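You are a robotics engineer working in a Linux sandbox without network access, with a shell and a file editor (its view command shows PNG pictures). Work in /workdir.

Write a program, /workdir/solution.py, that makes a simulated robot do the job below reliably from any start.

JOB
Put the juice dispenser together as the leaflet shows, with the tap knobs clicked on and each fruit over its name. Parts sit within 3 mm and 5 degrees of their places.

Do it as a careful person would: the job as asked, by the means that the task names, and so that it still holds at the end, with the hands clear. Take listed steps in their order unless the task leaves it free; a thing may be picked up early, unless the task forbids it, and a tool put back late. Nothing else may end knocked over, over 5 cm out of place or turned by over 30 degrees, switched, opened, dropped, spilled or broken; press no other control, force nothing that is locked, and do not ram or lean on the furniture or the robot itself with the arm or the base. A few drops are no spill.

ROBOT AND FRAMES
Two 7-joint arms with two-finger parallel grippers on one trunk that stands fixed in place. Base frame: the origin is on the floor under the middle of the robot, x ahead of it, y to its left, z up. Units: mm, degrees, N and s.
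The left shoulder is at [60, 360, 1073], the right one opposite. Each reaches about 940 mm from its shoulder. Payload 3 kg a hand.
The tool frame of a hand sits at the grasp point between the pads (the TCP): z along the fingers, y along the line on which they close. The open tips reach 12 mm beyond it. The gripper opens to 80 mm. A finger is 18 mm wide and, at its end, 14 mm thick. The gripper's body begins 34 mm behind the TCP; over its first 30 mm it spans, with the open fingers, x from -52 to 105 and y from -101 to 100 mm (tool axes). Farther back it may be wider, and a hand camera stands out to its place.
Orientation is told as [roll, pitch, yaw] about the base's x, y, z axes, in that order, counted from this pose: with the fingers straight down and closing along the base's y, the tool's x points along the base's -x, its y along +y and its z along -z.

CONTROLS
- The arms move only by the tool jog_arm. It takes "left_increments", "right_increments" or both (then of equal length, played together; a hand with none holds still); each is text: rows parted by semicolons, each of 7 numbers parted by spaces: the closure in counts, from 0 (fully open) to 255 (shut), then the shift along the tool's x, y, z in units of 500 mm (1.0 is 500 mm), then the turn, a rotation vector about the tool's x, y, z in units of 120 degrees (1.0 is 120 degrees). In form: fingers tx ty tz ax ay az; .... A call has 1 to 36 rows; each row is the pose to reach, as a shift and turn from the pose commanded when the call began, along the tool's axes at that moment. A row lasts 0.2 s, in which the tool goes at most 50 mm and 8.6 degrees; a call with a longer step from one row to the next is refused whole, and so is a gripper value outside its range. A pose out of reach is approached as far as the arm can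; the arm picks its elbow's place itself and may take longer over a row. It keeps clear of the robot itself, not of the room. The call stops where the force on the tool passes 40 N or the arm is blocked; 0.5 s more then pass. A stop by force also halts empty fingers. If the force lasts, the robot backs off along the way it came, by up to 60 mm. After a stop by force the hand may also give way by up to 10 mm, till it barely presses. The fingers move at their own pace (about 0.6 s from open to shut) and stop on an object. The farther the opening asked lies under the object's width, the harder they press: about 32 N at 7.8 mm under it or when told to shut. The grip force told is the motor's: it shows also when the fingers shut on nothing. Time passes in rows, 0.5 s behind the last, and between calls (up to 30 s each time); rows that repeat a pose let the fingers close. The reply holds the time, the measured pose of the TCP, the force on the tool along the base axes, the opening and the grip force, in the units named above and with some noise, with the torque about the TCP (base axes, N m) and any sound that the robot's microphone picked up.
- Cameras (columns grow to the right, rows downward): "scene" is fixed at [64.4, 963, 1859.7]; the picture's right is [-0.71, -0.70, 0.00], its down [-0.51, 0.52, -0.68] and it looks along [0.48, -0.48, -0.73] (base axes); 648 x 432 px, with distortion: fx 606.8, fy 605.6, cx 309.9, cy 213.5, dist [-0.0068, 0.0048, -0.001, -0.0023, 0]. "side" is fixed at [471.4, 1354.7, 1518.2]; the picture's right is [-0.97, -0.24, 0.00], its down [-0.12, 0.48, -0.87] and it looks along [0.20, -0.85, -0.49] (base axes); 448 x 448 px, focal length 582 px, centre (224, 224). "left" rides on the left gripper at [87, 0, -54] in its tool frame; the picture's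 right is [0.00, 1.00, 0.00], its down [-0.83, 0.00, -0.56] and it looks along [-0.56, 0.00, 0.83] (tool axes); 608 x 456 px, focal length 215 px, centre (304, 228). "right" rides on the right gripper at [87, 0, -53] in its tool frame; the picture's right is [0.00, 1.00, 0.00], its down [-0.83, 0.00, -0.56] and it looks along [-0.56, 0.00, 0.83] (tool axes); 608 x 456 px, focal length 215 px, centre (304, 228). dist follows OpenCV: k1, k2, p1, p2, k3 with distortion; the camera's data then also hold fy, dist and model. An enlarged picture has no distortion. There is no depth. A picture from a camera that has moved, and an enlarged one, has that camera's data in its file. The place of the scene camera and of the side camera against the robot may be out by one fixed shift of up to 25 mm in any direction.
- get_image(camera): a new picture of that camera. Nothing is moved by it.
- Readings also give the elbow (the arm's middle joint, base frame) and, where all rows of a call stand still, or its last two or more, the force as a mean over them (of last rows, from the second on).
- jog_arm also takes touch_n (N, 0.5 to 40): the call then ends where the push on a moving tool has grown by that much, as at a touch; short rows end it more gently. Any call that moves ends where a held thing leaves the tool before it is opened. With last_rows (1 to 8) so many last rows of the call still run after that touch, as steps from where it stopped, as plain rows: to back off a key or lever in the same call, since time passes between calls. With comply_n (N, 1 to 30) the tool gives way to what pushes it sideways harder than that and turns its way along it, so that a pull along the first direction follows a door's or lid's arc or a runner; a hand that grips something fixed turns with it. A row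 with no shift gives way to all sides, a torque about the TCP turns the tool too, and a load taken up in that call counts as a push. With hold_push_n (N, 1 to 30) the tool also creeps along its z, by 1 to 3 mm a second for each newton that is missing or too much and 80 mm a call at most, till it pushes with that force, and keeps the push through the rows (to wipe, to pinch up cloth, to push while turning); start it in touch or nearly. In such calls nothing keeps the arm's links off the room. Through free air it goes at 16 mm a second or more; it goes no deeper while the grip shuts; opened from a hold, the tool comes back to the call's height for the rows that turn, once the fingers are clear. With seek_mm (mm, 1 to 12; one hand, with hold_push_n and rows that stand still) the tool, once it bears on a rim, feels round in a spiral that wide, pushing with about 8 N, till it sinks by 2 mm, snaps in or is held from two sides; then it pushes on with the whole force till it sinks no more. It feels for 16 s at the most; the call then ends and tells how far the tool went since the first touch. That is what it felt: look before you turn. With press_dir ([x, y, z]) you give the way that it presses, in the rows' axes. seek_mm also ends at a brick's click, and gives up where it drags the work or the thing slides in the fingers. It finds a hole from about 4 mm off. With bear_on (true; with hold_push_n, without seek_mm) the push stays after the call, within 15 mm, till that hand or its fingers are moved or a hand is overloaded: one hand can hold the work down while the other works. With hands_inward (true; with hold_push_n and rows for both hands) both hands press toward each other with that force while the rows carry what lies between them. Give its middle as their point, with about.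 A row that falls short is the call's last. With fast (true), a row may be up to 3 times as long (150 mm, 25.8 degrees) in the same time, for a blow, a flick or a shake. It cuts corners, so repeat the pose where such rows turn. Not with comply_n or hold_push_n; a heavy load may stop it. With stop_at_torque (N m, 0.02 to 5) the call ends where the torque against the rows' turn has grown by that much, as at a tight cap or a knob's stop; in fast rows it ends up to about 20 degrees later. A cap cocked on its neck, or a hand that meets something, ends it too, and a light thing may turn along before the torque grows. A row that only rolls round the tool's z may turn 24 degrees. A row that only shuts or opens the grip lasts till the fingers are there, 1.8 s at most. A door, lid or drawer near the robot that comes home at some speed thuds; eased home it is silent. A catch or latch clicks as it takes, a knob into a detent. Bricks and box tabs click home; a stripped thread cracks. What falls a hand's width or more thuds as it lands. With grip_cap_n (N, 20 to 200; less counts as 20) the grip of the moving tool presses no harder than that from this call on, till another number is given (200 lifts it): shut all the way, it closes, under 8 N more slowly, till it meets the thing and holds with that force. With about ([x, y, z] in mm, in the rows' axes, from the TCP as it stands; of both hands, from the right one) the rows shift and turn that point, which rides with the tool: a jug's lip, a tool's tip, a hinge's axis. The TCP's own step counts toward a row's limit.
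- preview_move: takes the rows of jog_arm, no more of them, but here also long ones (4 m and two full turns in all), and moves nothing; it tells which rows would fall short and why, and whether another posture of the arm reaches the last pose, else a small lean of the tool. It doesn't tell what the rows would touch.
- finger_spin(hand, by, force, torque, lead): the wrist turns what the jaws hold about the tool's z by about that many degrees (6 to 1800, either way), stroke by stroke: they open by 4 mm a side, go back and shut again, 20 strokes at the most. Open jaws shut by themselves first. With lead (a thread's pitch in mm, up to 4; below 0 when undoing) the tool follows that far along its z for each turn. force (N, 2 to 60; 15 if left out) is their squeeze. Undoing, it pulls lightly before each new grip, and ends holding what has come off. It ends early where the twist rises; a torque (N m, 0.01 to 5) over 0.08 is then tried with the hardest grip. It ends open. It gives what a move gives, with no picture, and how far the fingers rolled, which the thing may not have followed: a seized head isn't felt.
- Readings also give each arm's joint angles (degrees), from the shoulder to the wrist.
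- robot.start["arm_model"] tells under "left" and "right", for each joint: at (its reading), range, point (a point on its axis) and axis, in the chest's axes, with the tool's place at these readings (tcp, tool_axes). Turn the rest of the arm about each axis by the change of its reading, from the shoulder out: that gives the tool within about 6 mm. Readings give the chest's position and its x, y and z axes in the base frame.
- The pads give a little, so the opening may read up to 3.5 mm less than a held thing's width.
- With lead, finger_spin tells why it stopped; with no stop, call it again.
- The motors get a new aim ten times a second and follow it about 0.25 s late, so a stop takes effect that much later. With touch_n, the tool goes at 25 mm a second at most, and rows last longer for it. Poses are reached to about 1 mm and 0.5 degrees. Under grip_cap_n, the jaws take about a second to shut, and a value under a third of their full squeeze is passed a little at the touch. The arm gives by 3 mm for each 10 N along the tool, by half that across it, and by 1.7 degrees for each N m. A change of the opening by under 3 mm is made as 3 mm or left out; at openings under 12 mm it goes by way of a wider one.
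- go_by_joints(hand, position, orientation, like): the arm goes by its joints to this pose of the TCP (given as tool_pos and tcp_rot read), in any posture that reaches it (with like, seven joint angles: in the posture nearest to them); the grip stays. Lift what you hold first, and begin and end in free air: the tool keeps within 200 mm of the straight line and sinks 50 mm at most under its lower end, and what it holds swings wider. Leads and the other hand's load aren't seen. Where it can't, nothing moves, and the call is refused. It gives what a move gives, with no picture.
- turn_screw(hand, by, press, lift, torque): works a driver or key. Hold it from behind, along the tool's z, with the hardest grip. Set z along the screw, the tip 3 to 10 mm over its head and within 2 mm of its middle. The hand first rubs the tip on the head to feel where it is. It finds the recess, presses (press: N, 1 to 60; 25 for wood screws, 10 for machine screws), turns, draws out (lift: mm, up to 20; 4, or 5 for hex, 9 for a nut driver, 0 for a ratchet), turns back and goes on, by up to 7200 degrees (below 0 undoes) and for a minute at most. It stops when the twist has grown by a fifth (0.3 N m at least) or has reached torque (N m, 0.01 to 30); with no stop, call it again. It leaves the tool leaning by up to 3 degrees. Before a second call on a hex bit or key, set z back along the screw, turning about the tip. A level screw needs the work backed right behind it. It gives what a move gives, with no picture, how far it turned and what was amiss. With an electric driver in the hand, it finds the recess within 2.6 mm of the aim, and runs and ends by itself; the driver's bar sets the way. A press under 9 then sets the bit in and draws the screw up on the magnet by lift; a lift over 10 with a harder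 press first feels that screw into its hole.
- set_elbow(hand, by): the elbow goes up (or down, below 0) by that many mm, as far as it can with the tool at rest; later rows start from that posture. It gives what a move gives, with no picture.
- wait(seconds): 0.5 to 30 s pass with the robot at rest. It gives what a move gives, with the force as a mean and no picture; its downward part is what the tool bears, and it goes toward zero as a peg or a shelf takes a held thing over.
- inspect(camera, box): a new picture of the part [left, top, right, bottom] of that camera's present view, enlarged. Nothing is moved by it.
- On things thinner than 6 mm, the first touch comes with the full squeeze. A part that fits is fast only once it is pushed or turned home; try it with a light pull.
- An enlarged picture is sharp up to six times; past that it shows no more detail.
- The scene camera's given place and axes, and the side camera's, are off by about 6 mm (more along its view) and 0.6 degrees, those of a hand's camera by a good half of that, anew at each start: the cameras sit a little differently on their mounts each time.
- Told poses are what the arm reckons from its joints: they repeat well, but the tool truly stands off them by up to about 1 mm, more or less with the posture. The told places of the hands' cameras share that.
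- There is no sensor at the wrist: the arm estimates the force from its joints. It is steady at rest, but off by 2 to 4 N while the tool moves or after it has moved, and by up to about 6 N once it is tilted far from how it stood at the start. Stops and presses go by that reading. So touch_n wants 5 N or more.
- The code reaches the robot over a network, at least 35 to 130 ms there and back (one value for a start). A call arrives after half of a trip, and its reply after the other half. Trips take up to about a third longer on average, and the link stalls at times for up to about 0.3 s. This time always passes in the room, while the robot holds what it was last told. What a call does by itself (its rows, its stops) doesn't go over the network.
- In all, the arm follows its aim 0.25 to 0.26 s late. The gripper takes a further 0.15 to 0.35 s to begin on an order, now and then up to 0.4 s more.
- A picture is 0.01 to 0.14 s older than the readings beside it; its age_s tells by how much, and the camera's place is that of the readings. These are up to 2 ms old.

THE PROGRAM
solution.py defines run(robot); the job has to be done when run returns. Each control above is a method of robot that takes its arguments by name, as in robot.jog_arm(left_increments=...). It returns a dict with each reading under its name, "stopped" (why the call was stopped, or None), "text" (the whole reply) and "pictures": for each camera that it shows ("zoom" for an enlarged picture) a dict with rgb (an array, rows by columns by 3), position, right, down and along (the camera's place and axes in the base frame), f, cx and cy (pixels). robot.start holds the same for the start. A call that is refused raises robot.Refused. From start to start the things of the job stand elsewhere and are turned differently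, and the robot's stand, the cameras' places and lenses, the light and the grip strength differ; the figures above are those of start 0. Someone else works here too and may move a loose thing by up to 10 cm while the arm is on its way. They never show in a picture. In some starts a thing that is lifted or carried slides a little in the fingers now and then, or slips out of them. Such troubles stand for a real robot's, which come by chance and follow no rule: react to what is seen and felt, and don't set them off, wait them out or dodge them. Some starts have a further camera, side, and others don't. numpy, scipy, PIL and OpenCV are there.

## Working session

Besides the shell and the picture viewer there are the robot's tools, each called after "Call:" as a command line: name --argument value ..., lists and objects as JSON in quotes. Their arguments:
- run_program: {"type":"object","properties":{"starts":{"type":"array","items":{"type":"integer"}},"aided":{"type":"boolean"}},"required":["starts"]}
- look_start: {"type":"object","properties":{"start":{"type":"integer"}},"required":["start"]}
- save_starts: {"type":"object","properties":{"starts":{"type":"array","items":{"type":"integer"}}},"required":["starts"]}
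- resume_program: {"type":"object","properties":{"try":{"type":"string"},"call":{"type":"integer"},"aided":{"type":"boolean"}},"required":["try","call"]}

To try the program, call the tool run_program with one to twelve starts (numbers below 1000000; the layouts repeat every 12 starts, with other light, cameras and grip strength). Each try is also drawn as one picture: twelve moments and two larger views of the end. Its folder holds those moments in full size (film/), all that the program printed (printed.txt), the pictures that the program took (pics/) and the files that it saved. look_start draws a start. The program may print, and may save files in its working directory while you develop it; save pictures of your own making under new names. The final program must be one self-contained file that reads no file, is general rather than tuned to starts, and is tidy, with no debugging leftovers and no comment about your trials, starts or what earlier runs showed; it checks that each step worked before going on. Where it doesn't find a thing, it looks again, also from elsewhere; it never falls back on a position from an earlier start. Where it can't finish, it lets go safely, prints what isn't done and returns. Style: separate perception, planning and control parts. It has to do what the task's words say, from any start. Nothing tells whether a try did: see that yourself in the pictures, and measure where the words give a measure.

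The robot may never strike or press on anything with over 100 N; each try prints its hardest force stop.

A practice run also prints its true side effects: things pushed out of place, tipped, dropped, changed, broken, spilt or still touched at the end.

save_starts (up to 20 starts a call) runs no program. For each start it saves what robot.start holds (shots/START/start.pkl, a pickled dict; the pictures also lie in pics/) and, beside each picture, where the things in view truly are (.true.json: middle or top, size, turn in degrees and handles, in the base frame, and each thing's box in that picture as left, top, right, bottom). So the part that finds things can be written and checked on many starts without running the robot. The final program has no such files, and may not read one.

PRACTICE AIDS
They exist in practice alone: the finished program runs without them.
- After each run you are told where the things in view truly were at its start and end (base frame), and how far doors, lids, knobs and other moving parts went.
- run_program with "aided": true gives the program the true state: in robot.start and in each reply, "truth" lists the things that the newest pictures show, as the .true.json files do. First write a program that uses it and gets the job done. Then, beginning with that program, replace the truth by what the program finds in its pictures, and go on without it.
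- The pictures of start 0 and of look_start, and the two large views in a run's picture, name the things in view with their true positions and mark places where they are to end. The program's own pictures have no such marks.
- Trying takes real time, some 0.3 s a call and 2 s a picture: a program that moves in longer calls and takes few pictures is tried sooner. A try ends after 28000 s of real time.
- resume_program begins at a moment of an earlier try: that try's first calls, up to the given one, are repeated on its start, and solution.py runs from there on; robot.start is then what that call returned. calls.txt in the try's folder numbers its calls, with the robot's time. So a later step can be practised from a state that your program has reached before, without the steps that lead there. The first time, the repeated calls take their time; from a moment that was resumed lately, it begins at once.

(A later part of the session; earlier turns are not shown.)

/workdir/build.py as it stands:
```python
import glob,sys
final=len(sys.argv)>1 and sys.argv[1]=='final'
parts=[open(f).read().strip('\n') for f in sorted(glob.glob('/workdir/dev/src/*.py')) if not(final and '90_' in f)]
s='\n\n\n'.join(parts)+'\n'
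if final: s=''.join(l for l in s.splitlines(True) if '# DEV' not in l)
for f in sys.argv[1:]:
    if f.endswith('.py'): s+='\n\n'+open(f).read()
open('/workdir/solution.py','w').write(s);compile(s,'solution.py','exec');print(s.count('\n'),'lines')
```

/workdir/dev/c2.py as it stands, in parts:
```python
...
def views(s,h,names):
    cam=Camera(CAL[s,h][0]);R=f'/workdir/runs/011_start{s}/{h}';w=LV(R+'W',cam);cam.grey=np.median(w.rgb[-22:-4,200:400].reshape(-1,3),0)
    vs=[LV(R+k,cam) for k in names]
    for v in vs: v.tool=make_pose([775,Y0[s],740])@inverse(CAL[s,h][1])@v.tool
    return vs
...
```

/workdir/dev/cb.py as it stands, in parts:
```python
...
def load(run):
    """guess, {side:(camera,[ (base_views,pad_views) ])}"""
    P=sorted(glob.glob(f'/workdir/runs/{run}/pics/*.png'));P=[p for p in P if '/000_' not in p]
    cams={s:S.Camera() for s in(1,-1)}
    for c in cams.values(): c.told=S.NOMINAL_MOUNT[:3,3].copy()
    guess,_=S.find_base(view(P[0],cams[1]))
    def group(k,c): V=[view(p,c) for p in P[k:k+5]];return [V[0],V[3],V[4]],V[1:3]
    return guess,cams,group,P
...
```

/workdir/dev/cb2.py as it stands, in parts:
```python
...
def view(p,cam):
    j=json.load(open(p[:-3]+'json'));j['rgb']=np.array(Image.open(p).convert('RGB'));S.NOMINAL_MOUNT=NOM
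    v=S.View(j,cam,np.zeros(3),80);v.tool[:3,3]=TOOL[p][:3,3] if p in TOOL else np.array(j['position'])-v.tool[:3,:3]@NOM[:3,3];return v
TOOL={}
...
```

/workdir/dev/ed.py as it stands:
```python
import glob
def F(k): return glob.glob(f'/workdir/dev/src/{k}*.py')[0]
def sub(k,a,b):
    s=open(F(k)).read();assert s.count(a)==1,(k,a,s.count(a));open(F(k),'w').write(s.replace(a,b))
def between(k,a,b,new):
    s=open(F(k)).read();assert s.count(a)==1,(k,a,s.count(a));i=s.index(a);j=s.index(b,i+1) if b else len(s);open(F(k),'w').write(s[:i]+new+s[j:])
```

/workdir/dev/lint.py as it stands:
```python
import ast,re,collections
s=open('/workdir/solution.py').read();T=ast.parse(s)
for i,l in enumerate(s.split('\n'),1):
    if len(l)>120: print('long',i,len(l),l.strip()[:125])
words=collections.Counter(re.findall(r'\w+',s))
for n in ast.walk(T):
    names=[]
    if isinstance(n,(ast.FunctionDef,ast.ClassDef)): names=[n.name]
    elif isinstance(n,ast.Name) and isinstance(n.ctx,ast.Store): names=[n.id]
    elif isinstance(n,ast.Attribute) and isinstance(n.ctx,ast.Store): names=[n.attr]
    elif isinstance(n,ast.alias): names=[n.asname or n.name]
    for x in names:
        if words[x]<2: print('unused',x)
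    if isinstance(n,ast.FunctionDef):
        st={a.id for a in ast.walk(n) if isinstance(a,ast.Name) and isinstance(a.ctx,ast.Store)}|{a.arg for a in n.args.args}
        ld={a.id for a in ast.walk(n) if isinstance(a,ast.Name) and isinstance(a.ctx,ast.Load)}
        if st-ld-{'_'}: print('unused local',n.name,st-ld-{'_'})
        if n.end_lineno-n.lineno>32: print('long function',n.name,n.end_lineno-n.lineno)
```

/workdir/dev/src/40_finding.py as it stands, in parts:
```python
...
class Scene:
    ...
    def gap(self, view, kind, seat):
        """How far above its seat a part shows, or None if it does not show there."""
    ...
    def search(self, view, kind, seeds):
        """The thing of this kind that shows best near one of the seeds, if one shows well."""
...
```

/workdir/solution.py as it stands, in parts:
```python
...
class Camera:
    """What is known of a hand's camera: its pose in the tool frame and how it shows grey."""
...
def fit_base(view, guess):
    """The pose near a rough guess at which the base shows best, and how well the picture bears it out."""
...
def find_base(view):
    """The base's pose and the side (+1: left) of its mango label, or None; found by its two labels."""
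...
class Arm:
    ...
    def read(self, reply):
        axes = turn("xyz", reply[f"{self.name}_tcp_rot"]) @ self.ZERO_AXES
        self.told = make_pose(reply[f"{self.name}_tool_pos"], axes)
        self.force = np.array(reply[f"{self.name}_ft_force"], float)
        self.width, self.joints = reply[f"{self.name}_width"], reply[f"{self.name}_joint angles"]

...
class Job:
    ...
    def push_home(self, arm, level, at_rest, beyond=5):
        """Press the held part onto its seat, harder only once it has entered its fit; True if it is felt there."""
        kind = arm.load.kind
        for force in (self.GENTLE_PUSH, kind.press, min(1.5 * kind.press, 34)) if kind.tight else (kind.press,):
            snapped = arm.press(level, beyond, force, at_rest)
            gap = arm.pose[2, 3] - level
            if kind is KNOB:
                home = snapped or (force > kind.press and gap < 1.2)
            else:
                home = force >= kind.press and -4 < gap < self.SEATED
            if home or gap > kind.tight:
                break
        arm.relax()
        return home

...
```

Call:
run_program --starts '[68,71,65,70]' --aided true

```text
start 68: the program ran to its end; ended at 1206 s after 700 calls; force stops 0; side effects: none; picture: runs/034_start68/film.png
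truly, at the start (base frame, mm): drip pan middle [616.0, 305.0, 751.0], turned -106.0 degrees; drip grid middle [631.0, 385.0, 754.0], turned -92.0 degrees; bowl seal middle [599.0, 498.0, 746.0], turned -99.0 degrees; paddle bearing middle [613.0, 597.0, 748.0], turned -65.0 degrees; dispenser bowl middle [826.0, 340.0, 802.0], turned -90.0 degrees; stirring paddle middle [707.0, 508.0, 790.0], turned -84.0 degrees; bowl lid middle [906.0, 523.0, 756.0], turned -102.0 degrees; tap piston middle [713.0, 405.0, 769.0], turned -90.0 degrees; mango topper middle [757.0, -205.0, 787.0], turned -90.0 degrees; drip pan middle [632.0, -112.0, 751.0], turned -111.0 degrees; drip grid middle [613.0, -205.0, 754.0], turned -103.0 degrees; bowl seal middle [610.0, -296.0, 746.0], turned -100.0 degrees; paddle bearing middle [714.0, -408.0, 748.0], turned -124.0 degrees; dispenser bowl middle [826.0, -140.0, 802.0], turned -90.0 degrees; stirring paddle middle [717.0, -320.0, 790.0], turned -78.0 degrees; bowl lid middle [894.0, -303.0, 756.0], turned -75.0 degrees
truly, at the end (base frame, mm): drip pan middle [661.0, 171.0, 757.0], turned -90.0 degrees; drip grid middle [661.0, 171.0, 764.0], turned -90.0 degrees; bowl seal middle [776.0, 172.0, 876.0], turned -129.0 degrees; paddle bearing middle [775.0, 172.0, 928.0], turned -73.0 degrees; dispenser bowl middle [751.0, 172.0, 932.0], turned -91.0 degrees; stirring paddle middle [775.0, 172.0, 939.0], turned -91.0 degrees; bowl lid middle [774.0, 172.0, 1004.0], turned -133.0 degrees; tap piston middle [680.0, 173.0, 909.0], turned -90.0 degrees; mango topper middle [774.0, 172.0, 1032.0], turned -75.0 degrees; drip pan middle [660.0, 28.0, 757.0], turned -90.0 degrees; drip grid middle [660.0, 28.0, 764.0], turned -90.0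 degrees; bowl seal middle [775.0, 27.0, 876.0], turned -85.0 degrees; paddle bearing middle [775.0, 28.0, 928.0], turned -122.0 degrees; dispenser bowl middle [751.0, 27.0, 932.0], turned -91.0 degrees; stirring paddle middle [776.0, 28.0, 939.0], turned -90.0 degrees; bowl lid middle [775.0, 28.0, 1004.0], turned -45.0 degrees

start 71: the program ran to its end; ended at 1197 s after 671 calls; force stops 0; side effects: none; picture: runs/034_start71/film.png
truly, at the start (base frame, mm): drip pan middle [599.0, 293.0, 751.0], turned -86.0 degrees; drip grid middle [599.0, 405.0, 754.0], turned -99.0 degrees; bowl seal middle [622.0, 486.0, 746.0], turned -72.0 degrees; paddle bearing middle [613.0, 544.0, 748.0], turned -99.0 degrees; dispenser bowl middle [826.0, 340.0, 802.0], turned -90.0 degrees; stirring paddle middle [721.0, 531.0, 790.0], turned -64.0 degrees; bowl lid middle [851.0, 531.0, 756.0], turned -92.0 degrees; tap piston middle [713.0, 405.0, 769.0], turned -90.0 degrees; mango topper middle [757.0, -205.0, 787.0], turned -90.0 degrees; drip pan middle [638.0, -90.0, 751.0], turned -91.0 degrees; drip grid middle [632.0, -187.0, 754.0], turned -105.0 degrees; bowl seal middle [593.0, -280.0, 746.0], turned -86.0 degrees; paddle bearing middle [688.0, -246.0, 748.0], turned -101.0 degrees; dispenser bowl middle [826.0, -140.0, 802.0], turned -90.0 degrees; stirring paddle middle [722.0, -325.0, 790.0], turned -106.0 degrees; bowl lid middle [855.0, -322.0, 756.0], turned -90.0 degrees
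truly, at the end (base frame, mm): drip pan middle [659.0, 171.0, 757.0], turned -90.0 degrees; drip grid middle [660.0, 172.0, 764.0], turned -90.0 degrees; bowl seal middle [775.0, 171.0, 876.0], turned -101.0 degrees; paddle bearing middle [775.0, 172.0, 928.0], turned -99.0 degrees; dispenser bowl middle [752.0, 171.0, 932.0], turned -89.0 degrees; stirring paddle middle [775.0, 172.0, 939.0], turned -90.0 degrees; bowl lid middle [775.0, 172.0, 1004.0], turned -121.0 degrees; tap piston middle [681.0, 170.0, 909.0], turned -88.0 degrees; mango topper middle [775.0, 171.0, 1032.0], turned -75.0 degrees; drip pan middle [660.0, 28.0, 757.0], turned -90.0 degrees; drip grid middle [660.0, 28.0, 764.0], turned -90.0 degrees; bowl seal middle [775.0, 28.0, 876.0], turned 17.0 degrees; paddle bearing middle [775.0, 28.0, 928.0], turned -156.0 degrees; dispenser bowl middle [751.0, 28.0, 932.0], turned -90.0 degrees; stirring paddle middle [775.0, 28.0, 940.0], turned -90.0 degrees; bowl lid middle [774.0, 28.0, 1004.0], turned -60.0 degrees

start 65: the program ran to its end; ended at 1155 s after 681 calls; force stops 0; side effects: none; picture: runs/034_start65/film.png
truly, at the start (base frame, mm): drip pan middle [633.0, 312.0, 751.0], turned -90.0 degrees; drip grid middle [611.0, 388.0, 754.0], turned -86.0 degrees; bowl seal middle [603.0, 481.0, 746.0], turned -67.0 degrees; paddle bearing middle [598.0, 568.0, 748.0], turned -98.0 degrees; dispenser bowl middle [826.0, 340.0, 802.0], turned -90.0 degrees; stirring paddle middle [711.0, 511.0, 790.0], turned -80.0 degrees; bowl lid middle [841.0, 517.0, 756.0], turned -91.0 degrees; tap piston middle [713.0, 405.0, 769.0], turned -90.0 degrees; mango topper middle [757.0, -205.0, 787.0], turned -90.0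 degrees; drip pan middle [601.0, -96.0, 751.0], turned -83.0 degrees; drip grid middle [622.0, -187.0, 754.0], turned -111.0 degrees; bowl seal middle [589.0, -267.0, 746.0], turned -87.0 degrees; paddle bearing middle [610.0, -324.0, 748.0], turned -77.0 degrees; dispenser bowl middle [826.0, -140.0, 802.0], turned -90.0 degrees; stirring paddle middle [716.0, -315.0, 790.0], turned -68.0 degrees; bowl lid middle [894.0, -328.0, 756.0], turned -76.0 degrees
truly, at the end (base frame, mm): drip pan middle [659.0, 172.0, 757.0], turned -90.0 degrees; drip grid middle [660.0, 171.0, 764.0], turned -90.0 degrees; bowl seal middle [775.0, 171.0, 876.0], turned -69.0 degrees; paddle bearing middle [775.0, 171.0, 928.0], turned -118.0 degrees; dispenser bowl middle [751.0, 172.0, 932.0], turned -89.0 degrees; stirring paddle middle [775.0, 171.0, 939.0], turned -90.0 degrees; bowl lid middle [775.0, 171.0, 1004.0], turned -121.0 degrees; tap piston middle [680.0, 171.0, 908.0], turned -104.0 degrees; mango topper middle [775.0, 171.0, 1032.0], turned -75.0 degrees; drip pan middle [660.0, 27.0, 757.0], turned -90.0 degrees; drip grid middle [661.0, 27.0, 764.0], turned -90.0 degrees; bowl seal middle [775.0, 27.0, 876.0], turned -11.0 degrees; paddle bearing middle [775.0, 28.0, 928.0], turned -73.0 degrees; dispenser bowl middle [751.0, 27.0, 932.0], turned -90.0 degrees; stirring paddle middle [775.0, 28.0, 940.0], turned 4.0 degrees; bowl lid middle [775.0, 27.0, 1004.0], turned -45.0 degrees

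start 70: the program ran to its end; ended at 1163 s after 685 calls; force stops 0; side effects: none; picture: runs/034_start70/film.png
truly, at the start (base frame, mm): drip pan middle [635.0, 192.0, 751.0], turned -93.0 degrees; drip grid middle [631.0, 269.0, 754.0], turned -88.0 degrees; bowl seal middle [611.0, 355.0, 746.0], turned -92.0 degrees; paddle bearing middle [574.0, 436.0, 748.0], turned -58.0 degrees; dispenser bowl middle [826.0, 240.0, 802.0], turned -90.0 degrees; stirring paddle middle [704.0, 432.0, 790.0], turned -85.0 degrees; bowl lid middle [873.0, 412.0, 756.0], turned -101.0 degrees; tap piston middle [713.0, 305.0, 769.0], turned -90.0 degrees; mango topper middle [757.0, -305.0, 787.0], turned -90.0 degrees; drip pan middle [633.0, -229.0, 751.0], turned -90.0 degrees; drip grid middle [637.0, -312.0, 754.0], turned -90.0 degrees; bowl seal middle [597.0, -392.0, 746.0], turned -84.0 degrees; paddle bearing middle [674.0, -366.0, 748.0], turned -121.0 degrees; dispenser bowl middle [826.0, -240.0, 802.0], turned -90.0 degrees; stirring paddle middle [714.0, -442.0, 790.0], turned -84.0 degrees; bowl lid middle [844.0, -431.0, 756.0], turned -94.0 degrees
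truly, at the end (base frame, mm): drip pan middle [660.0, 71.0, 757.0], turned -90.0 degrees; drip grid middle [660.0, 70.0, 764.0], turned -90.0 degrees; bowl seal middle [775.0, 72.0, 876.0], turned -92.0 degrees; paddle bearing middle [775.0, 71.0, 928.0], turned -74.0 degrees; dispenser bowl middle [750.0, 72.0, 932.0], turned -90.0 degrees; stirring paddle middle [775.0, 71.0, 939.0], turned -90.0 degrees; bowl lid middle [774.0, 72.0, 1004.0], turned -116.0 degrees; tap piston middle [680.0, 71.0, 909.0], turned -89.0 degrees; mango topper middle [774.0, 72.0, 1032.0], turned -61.0 degrees; drip pan middle [659.0, -73.0, 757.0], turned -90.0 degrees; drip grid middle [660.0, -73.0, 764.0], turned -90.0 degrees; bowl seal middle [775.0, -72.0, 876.0], turned -87.0 degrees; paddle bearing middle [775.0, -72.0, 928.0], turned -157.0 degrees; dispenser bowl middle [750.0, -72.0, 932.0], turned -89.0 degrees; stirring paddle middle [775.0, -72.0, 939.0], turned 0.0 degrees; bowl lid middle [775.0, -73.0, 1004.0], turned -64.0 degrees
seal: it is no longer where it was
```

```bash
cd /workdir && grep -h " base " runs/034_*/log.txt | sed -E 's/ +/ /g' | cut -c1-42 | paste - - && python3 - <<'E'
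import glob,re,collections,numpy as np
seat=collections.defaultdict(list);found=collections.defaultdict(list);hand=collections.defaultdict(list);aim=collections.defaultdict(list);gap=collections.defaultdict(list);left=collections.defaultdict(list);wid=collections.defaultdict(list)
for r in glob.glob('runs/028_*')+glob.glob('runs/032_*')+glob.glob('runs/034_*'):
    k=None;h=[];lk=None
    for l in open(r+'/log.txt'):
        m=re.search(r'===== (.*) (-?1)$',l)
        if m:k=m[1]
        m=re.search(r'seat \[.*?\] \[(.*?)\]',l)
        if m: seat[k].append(max(map(float,m[1].split())))
        m=re.search(r'found ([a-z ]+) ([\d.]+)',l)
        if m: found[m[1]].append(float(m[2]))
        m=re.search(r'    hand ([\d.]+)',l)
        if m:h.append(float(m[1]))
        if 'in hand' in l: hand[k].append(max(h));h=[]
        m=re.search(r'likeness [a-z ]+ \[([\d.]+)',l)
        if m: lk=float(m[1])
        if '  track' in l: aim[k].append(lk)
        m=re.search(r'  gap (\S+)',l)
        if m: g=float(m[1])
        m=re.search(r'left d (-?\d\S*)',l)
        if m and float(m[1])<15: gap[k].append(g);left[k].append(round(float(m[1]),1))
print('kind: found(.62) aim(.42) hand(.25) seat(.48) | felt gap(-4..2.2) seen gap(<3.5)')
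for k in seat: print(k,*[sorted(d[k])[:2] for d in(found,aim,hand,seat)],'|',min(gap[k]),max(gap[k]),max(left[k]))
E
```

```text
 41 base 1 [774.91 99.41 739.86] -0.06 [16	 41 base -1 [775.61 98.24 739.41] -0.14 [2
 42 base 1 [776.11 99.97 740.46] 0.02 [186	 42 base -1 [775.23 99.48 739.14] 0.04 [18
 39 base 1 [774.9 -0.83 739.93] -0.14 [193	 39 base -1 [775.42 0.03 740.84] -0.01 [20
 41 base 1 [775.11 99.68 739.65] -0.09 [19	 41 base -1 [775.12 100.81 740.42] 0.12 [1
kind: found(.62) aim(.42) hand(.25) seat(.48) | felt gap(-4..2.2) seen gap(<3.5)
drip pan [0.69, 0.71] [0.71, 0.73] [0.63, 0.66] [0.75, 0.84] | -0.2 2.2 0.0
drip grid [0.75, 0.76] [0.57, 0.58] [0.84, 0.86] [0.87, 0.9] | -0.9 -0.0 -0.0
seal [0.77, 0.86] [0.97, 0.98] [0.93, 0.93] [0.82, 0.86] | -1.5 0.4 2.8
bearing [0.92, 0.92] [0.93, 0.96] [0.75, 0.75] [0.83, 0.85] | -2.1 0.4 0.3
bowl [0.84, 0.85] [0.74, 0.74] [0.52, 0.55] [0.7, 0.72] | -1.8 1.4 0.0
paddle [0.62, 0.63] [0.48, 0.51] [0.34, 0.39] [0.7, 0.75] | -0.2 0.8 0.0
piston [0.66, 0.7] [0.72, 0.75] [0.75, 0.75] [0.73, 0.73] | -0.5 1.4 2.4
knob [0.66, 0.66] [0.92, 0.94] [0.83, 0.89] [0.8, 0.82] | -0.5 0.6 1.2
lid [0.92, 0.93] [0.79, 0.82] [0.75, 0.77] [0.75, 0.78] | -3.1 0.3 -0.0
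mango [1.0, 1.0] [0.91, 0.96] [0.81, 0.82] [1.0, 1.0] | -0.5 0.8 0.0
lime [0.67, 0.7] [0.68, 0.71] [0.74, 0.75] [0.69, 0.91] | -0.3 0.8 -0.0
```

```bash
cd /workdir && export OMP_NUM_THREADS=1 && python3 build.py final && cat > dev/cb3.py <<'E'
import sys;sys.argv=['x','solution.py','0']
exec(open('dev/cb2.py').read().split("if __name__")[0])
def t(r):
    n=int(r.split('start')[-1]);y0={1:0,2:0,4:0,10:0,7:200}.get(n%12,100);rng=np.random.default_rng(n)
    p=[p for p in sorted(glob.glob(r+'/pics/*.png')) if '/000_' not in p][0];o=[]
    for g in (np.ones(3),np.exp(rng.normal(size=3)*.06)*.75,np.exp(rng.normal(size=3)*.06)*1.25):
        v=view(p,S.Camera());v.rgb=np.minimum(v.rgb*g,255).astype(np.float32);f=S.find_base(v)
        o.append(round(float(S.fit_base(v,f[0])[1]),2) if f and np.linalg.norm(f[0][:3,3]-[775,y0,740])<18 else None)
    return n,o
if __name__=='__main__':
    R=mp.Pool(2).map(t,sorted(glob.glob('runs/028_*')+glob.glob('runs/031_*')+glob.glob('runs/033_*')))
    for j in range(3): print([n for n,o in R if o[j] is None],sorted(o[j] for n,o in R if o[j])[:4])
E
python3 dev/cb3.py
```

```text
2299 lines
[68] [0.79, 0.79, 0.8, 0.8]
[68] [0.8, 0.8, 0.8, 0.81]
[68] [0.79, 0.79, 0.8, 0.8]
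```

```bash
cd /workdir && export OMP_NUM_THREADS=1 && python3 - <<'E'
import sys,re;sys.argv=['x','solution.py','0']
exec(open('dev/cb2.py').read().split("if __name__")[0])
E=[]
for r in ['runs/034_start68','runs/034_start71']+sorted(glob.glob('runs/028_*')):
    n=int(r.split('start')[-1]);y0={1:0,2:0,4:0,10:0,7:200}.get(n%12,100)
    p=[p for p in sorted(glob.glob(r+'/pics/*.png')) if '/000_' not in p][0];TOOL[p]=pickle.load(open(r+'/views.pkl','rb'))['tool']
    f=S.find_base(view(p,S.Camera()));E.append((n,np.round(f[0][:3,3]-[775,y0,740]).astype(int).tolist()))
print(E)
G=[]
for r in sorted(sum((glob.glob(f'runs/{n}_*') for n in('027','028','030','032','034')),[])):
    k=None;z=[]
    for l in open(r+'/log.txt'):
        m=re.search(r'===== (.*) (-?1)$',l)
        if m:k,s=m[1],m[2]
        m=re.search(r'in hand (d.*?\] r.*?\])',l)
        if m:h=m[1]
        m=re.search(r'  gap (\S+)',l)
        if m and k=='drip pan': G.append((float(m[1]),r[5:],s,h))
G.sort(reverse=True);print([g[0] for g in G[:25]],len(G),G[:3])
E
```

```text
[(68, [12, -2, -4]), (71, [2, -2, -4]), (36, [4, 1, -8]), (37, [2, -5, 1]), (38, [0, -2, -1]), (39, [-1, 0, 2]), (40, [2, 3, 2]), (41, [-6, -2, 5]), (42, [2, -2, 0]), (43, [9, -2, -4]), (44, [7, 3, 0]), (45, [1, -1, -3]), (46, [0, -2, 0]), (47, [5, -5, -2])]
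[6.1, 5.9, 5.9, 2.7, 2.2, 0.8, 0.8, 0.8, 0.8, 0.7, 0.7, 0.7, 0.6, 0.6, 0.6, 0.6, 0.5, 0.5, 0.5, 0.5, 0.5, 0.4, 0.4, 0.4, 0.4] 72 [(6.1, '034_start65', '1', 'd[-0.2 -0.3 -0.2] r[0.3 0.3 0.2]'), (5.9, '030_start10', '-1', 'd[ 0.4 -0.  -0.4] r[ 0.1  0.9 -0. ]'), (5.9, '028_start36', '1', 'd[ 0.1  0.1 -0.2] r[-0.1  0.5  0. ]')]
```

```bash
cd /workdir && for r in runs/02[78]_* runs/03[024]_*; do awk -v r=$r '/=====/{k=$4;b=""} k=="pan"&&/push|  gap|in hand|above|left d|seat|  !/{b=b "\n" $0; if($2=="gap"&&$3>1.5&&($3<4||r~/034/))f=1; if(/left d/&&f){print r b;f=0}}' $r/log.txt; done | sed -E 's/\[ *-?[0-9]+\.( +-?[0-9]+\.){6}\]//; s/ +/ /g' | cut -c1-105
```

```text
runs/032_start53
 107 in hand d[ 0.1 -0.2 -0.5] r[ 0.2 0.4 -0. ] | truth [ 0.5 0.3 -0.4] tilt 0 yaw -89.0
 111 above | truth [ 0.9 1.2 -0.8] tilt 1 yaw -89.0
 113 ! stopped in row 6 (left hand): the force on the tool changed by as much as was asked; the commanded
 113 push [646.3 146.6 772.7] [0. 0. 3.] 2.4
 114 push [646.1 145.9 771. ] [ 1. -1. 6.] 2.4
 116 push [646.3 145.8 770.1] [-0. -1. 8.] 2.7
 116 gap 2.2 False
 122 seat [ 0. -0.] [0.84 0.85]
 122 left d -0.0 | truth [ 0.9 -0.8 0.2] tilt 0 yaw -90.0
runs/032_start58
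 129 in hand d[ 0.1 -0.6 -0.7] r[ 0.4 0.2 -0.3] | truth [-0.3 -0.1 0.3] tilt 0 yaw -90.0
 131 above | truth [ 0.2 0.1 -0.9] tilt 0 yaw -90.0
 133 ! stopped in row 6 (left hand): the force on the tool changed by as much as was asked; the commanded
 133 push [659.8 46.5 772.7] [0. 1. 4.] 2.5
 135 push [659.9 45.9 771.5] [0. 1. 7.] 2.5
 135 gap 2.7 False
 138 in hand d[-0. -0. -0.5] r[-0.1 -0. 0. ] | truth [ 0.1 -0.9 -1.2] tilt 1 yaw -90.0
 142 above | truth [ 0.2 0.1 -0.9] tilt 0 yaw -90.0
 144 ! stopped in row 5 (left hand): the force on the tool changed by as much as was asked; the commanded
 144 push [660.3 47. 773.6] [1. 2. 2.] 2.2
 145 push [660. 46.6 771.8] [0. 1. 4.] 2.5
 147 push [660.4 45.6 769. ] [ 1. -1. 6.] 2.2
 148 push [660.4 45.8 769. ] [ 1. -1. 7.] 2.2
 148 gap 0.7 False
 154 seat [0. 0.] [0.84 0.67]
 154 left d 0.0 | truth [ 0.2 -0.9 0.1] tilt 0 yaw -90.0
runs/034_start65
 106 in hand d[-0.2 -0.3 -0.2] r[0.3 0.3 0.2] | truth [0.3 0.9 0.6] tilt 0 yaw -90.0
 110 above | truth [ 0. -0. -0.6] tilt 1 yaw -90.0
 112 ! stopped in row 5 (left hand): the force on the tool changed by as much as was asked; the commanded
 112 push [645.4 143.3 773. ] [ 0. 2. -1.] 2.3
 113 push [646. 143. 772.8] [0. 2. 8.] 2.3
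 113 gap 6.1 False
 116 in hand d[-0. -0.1 0. ] r[0.2 0.4 0. ] | truth [ 0.2 0.5 -0.2] tilt 0 yaw -90.0
 121 above | truth [ 0. -0. 0.4] tilt 1 yaw -90.0
 123 push [645.4 144.3 767.1] [-1. 1. 1.] 2.3
 124 push [646.1 144.2 766.9] [-0. 2. 8.] 2.3
 124 gap 0.3 False
 130 seat [ 0. -0.] [0.78 0.89]
 130 left d -0.0 | truth [0. 1. 0.4] tilt 0 yaw -90.0
```

```bash
cd /workdir && python3 - <<'E'
exec(open('dev/ed.py').read())
sub('70','-4 < gap < self.SEATED','-4 < gap < min(self.SEATED, kind.entry / 4)')
E
python3 build.py final && python3 dev/lint.py; awk 'length>120' solution.py | wc -l; grep -n -i -E "DEV|truth|log\(\"|open\(|pickle|\btrial|earlier run" solution.py; cp solution.py dev/solution_035.py; rm -rf dev/src_035; cp -r dev/src dev/src_035
```

```text
2299 lines
unused local outline {'eye'}
unused local outline {'eye'}
0
```

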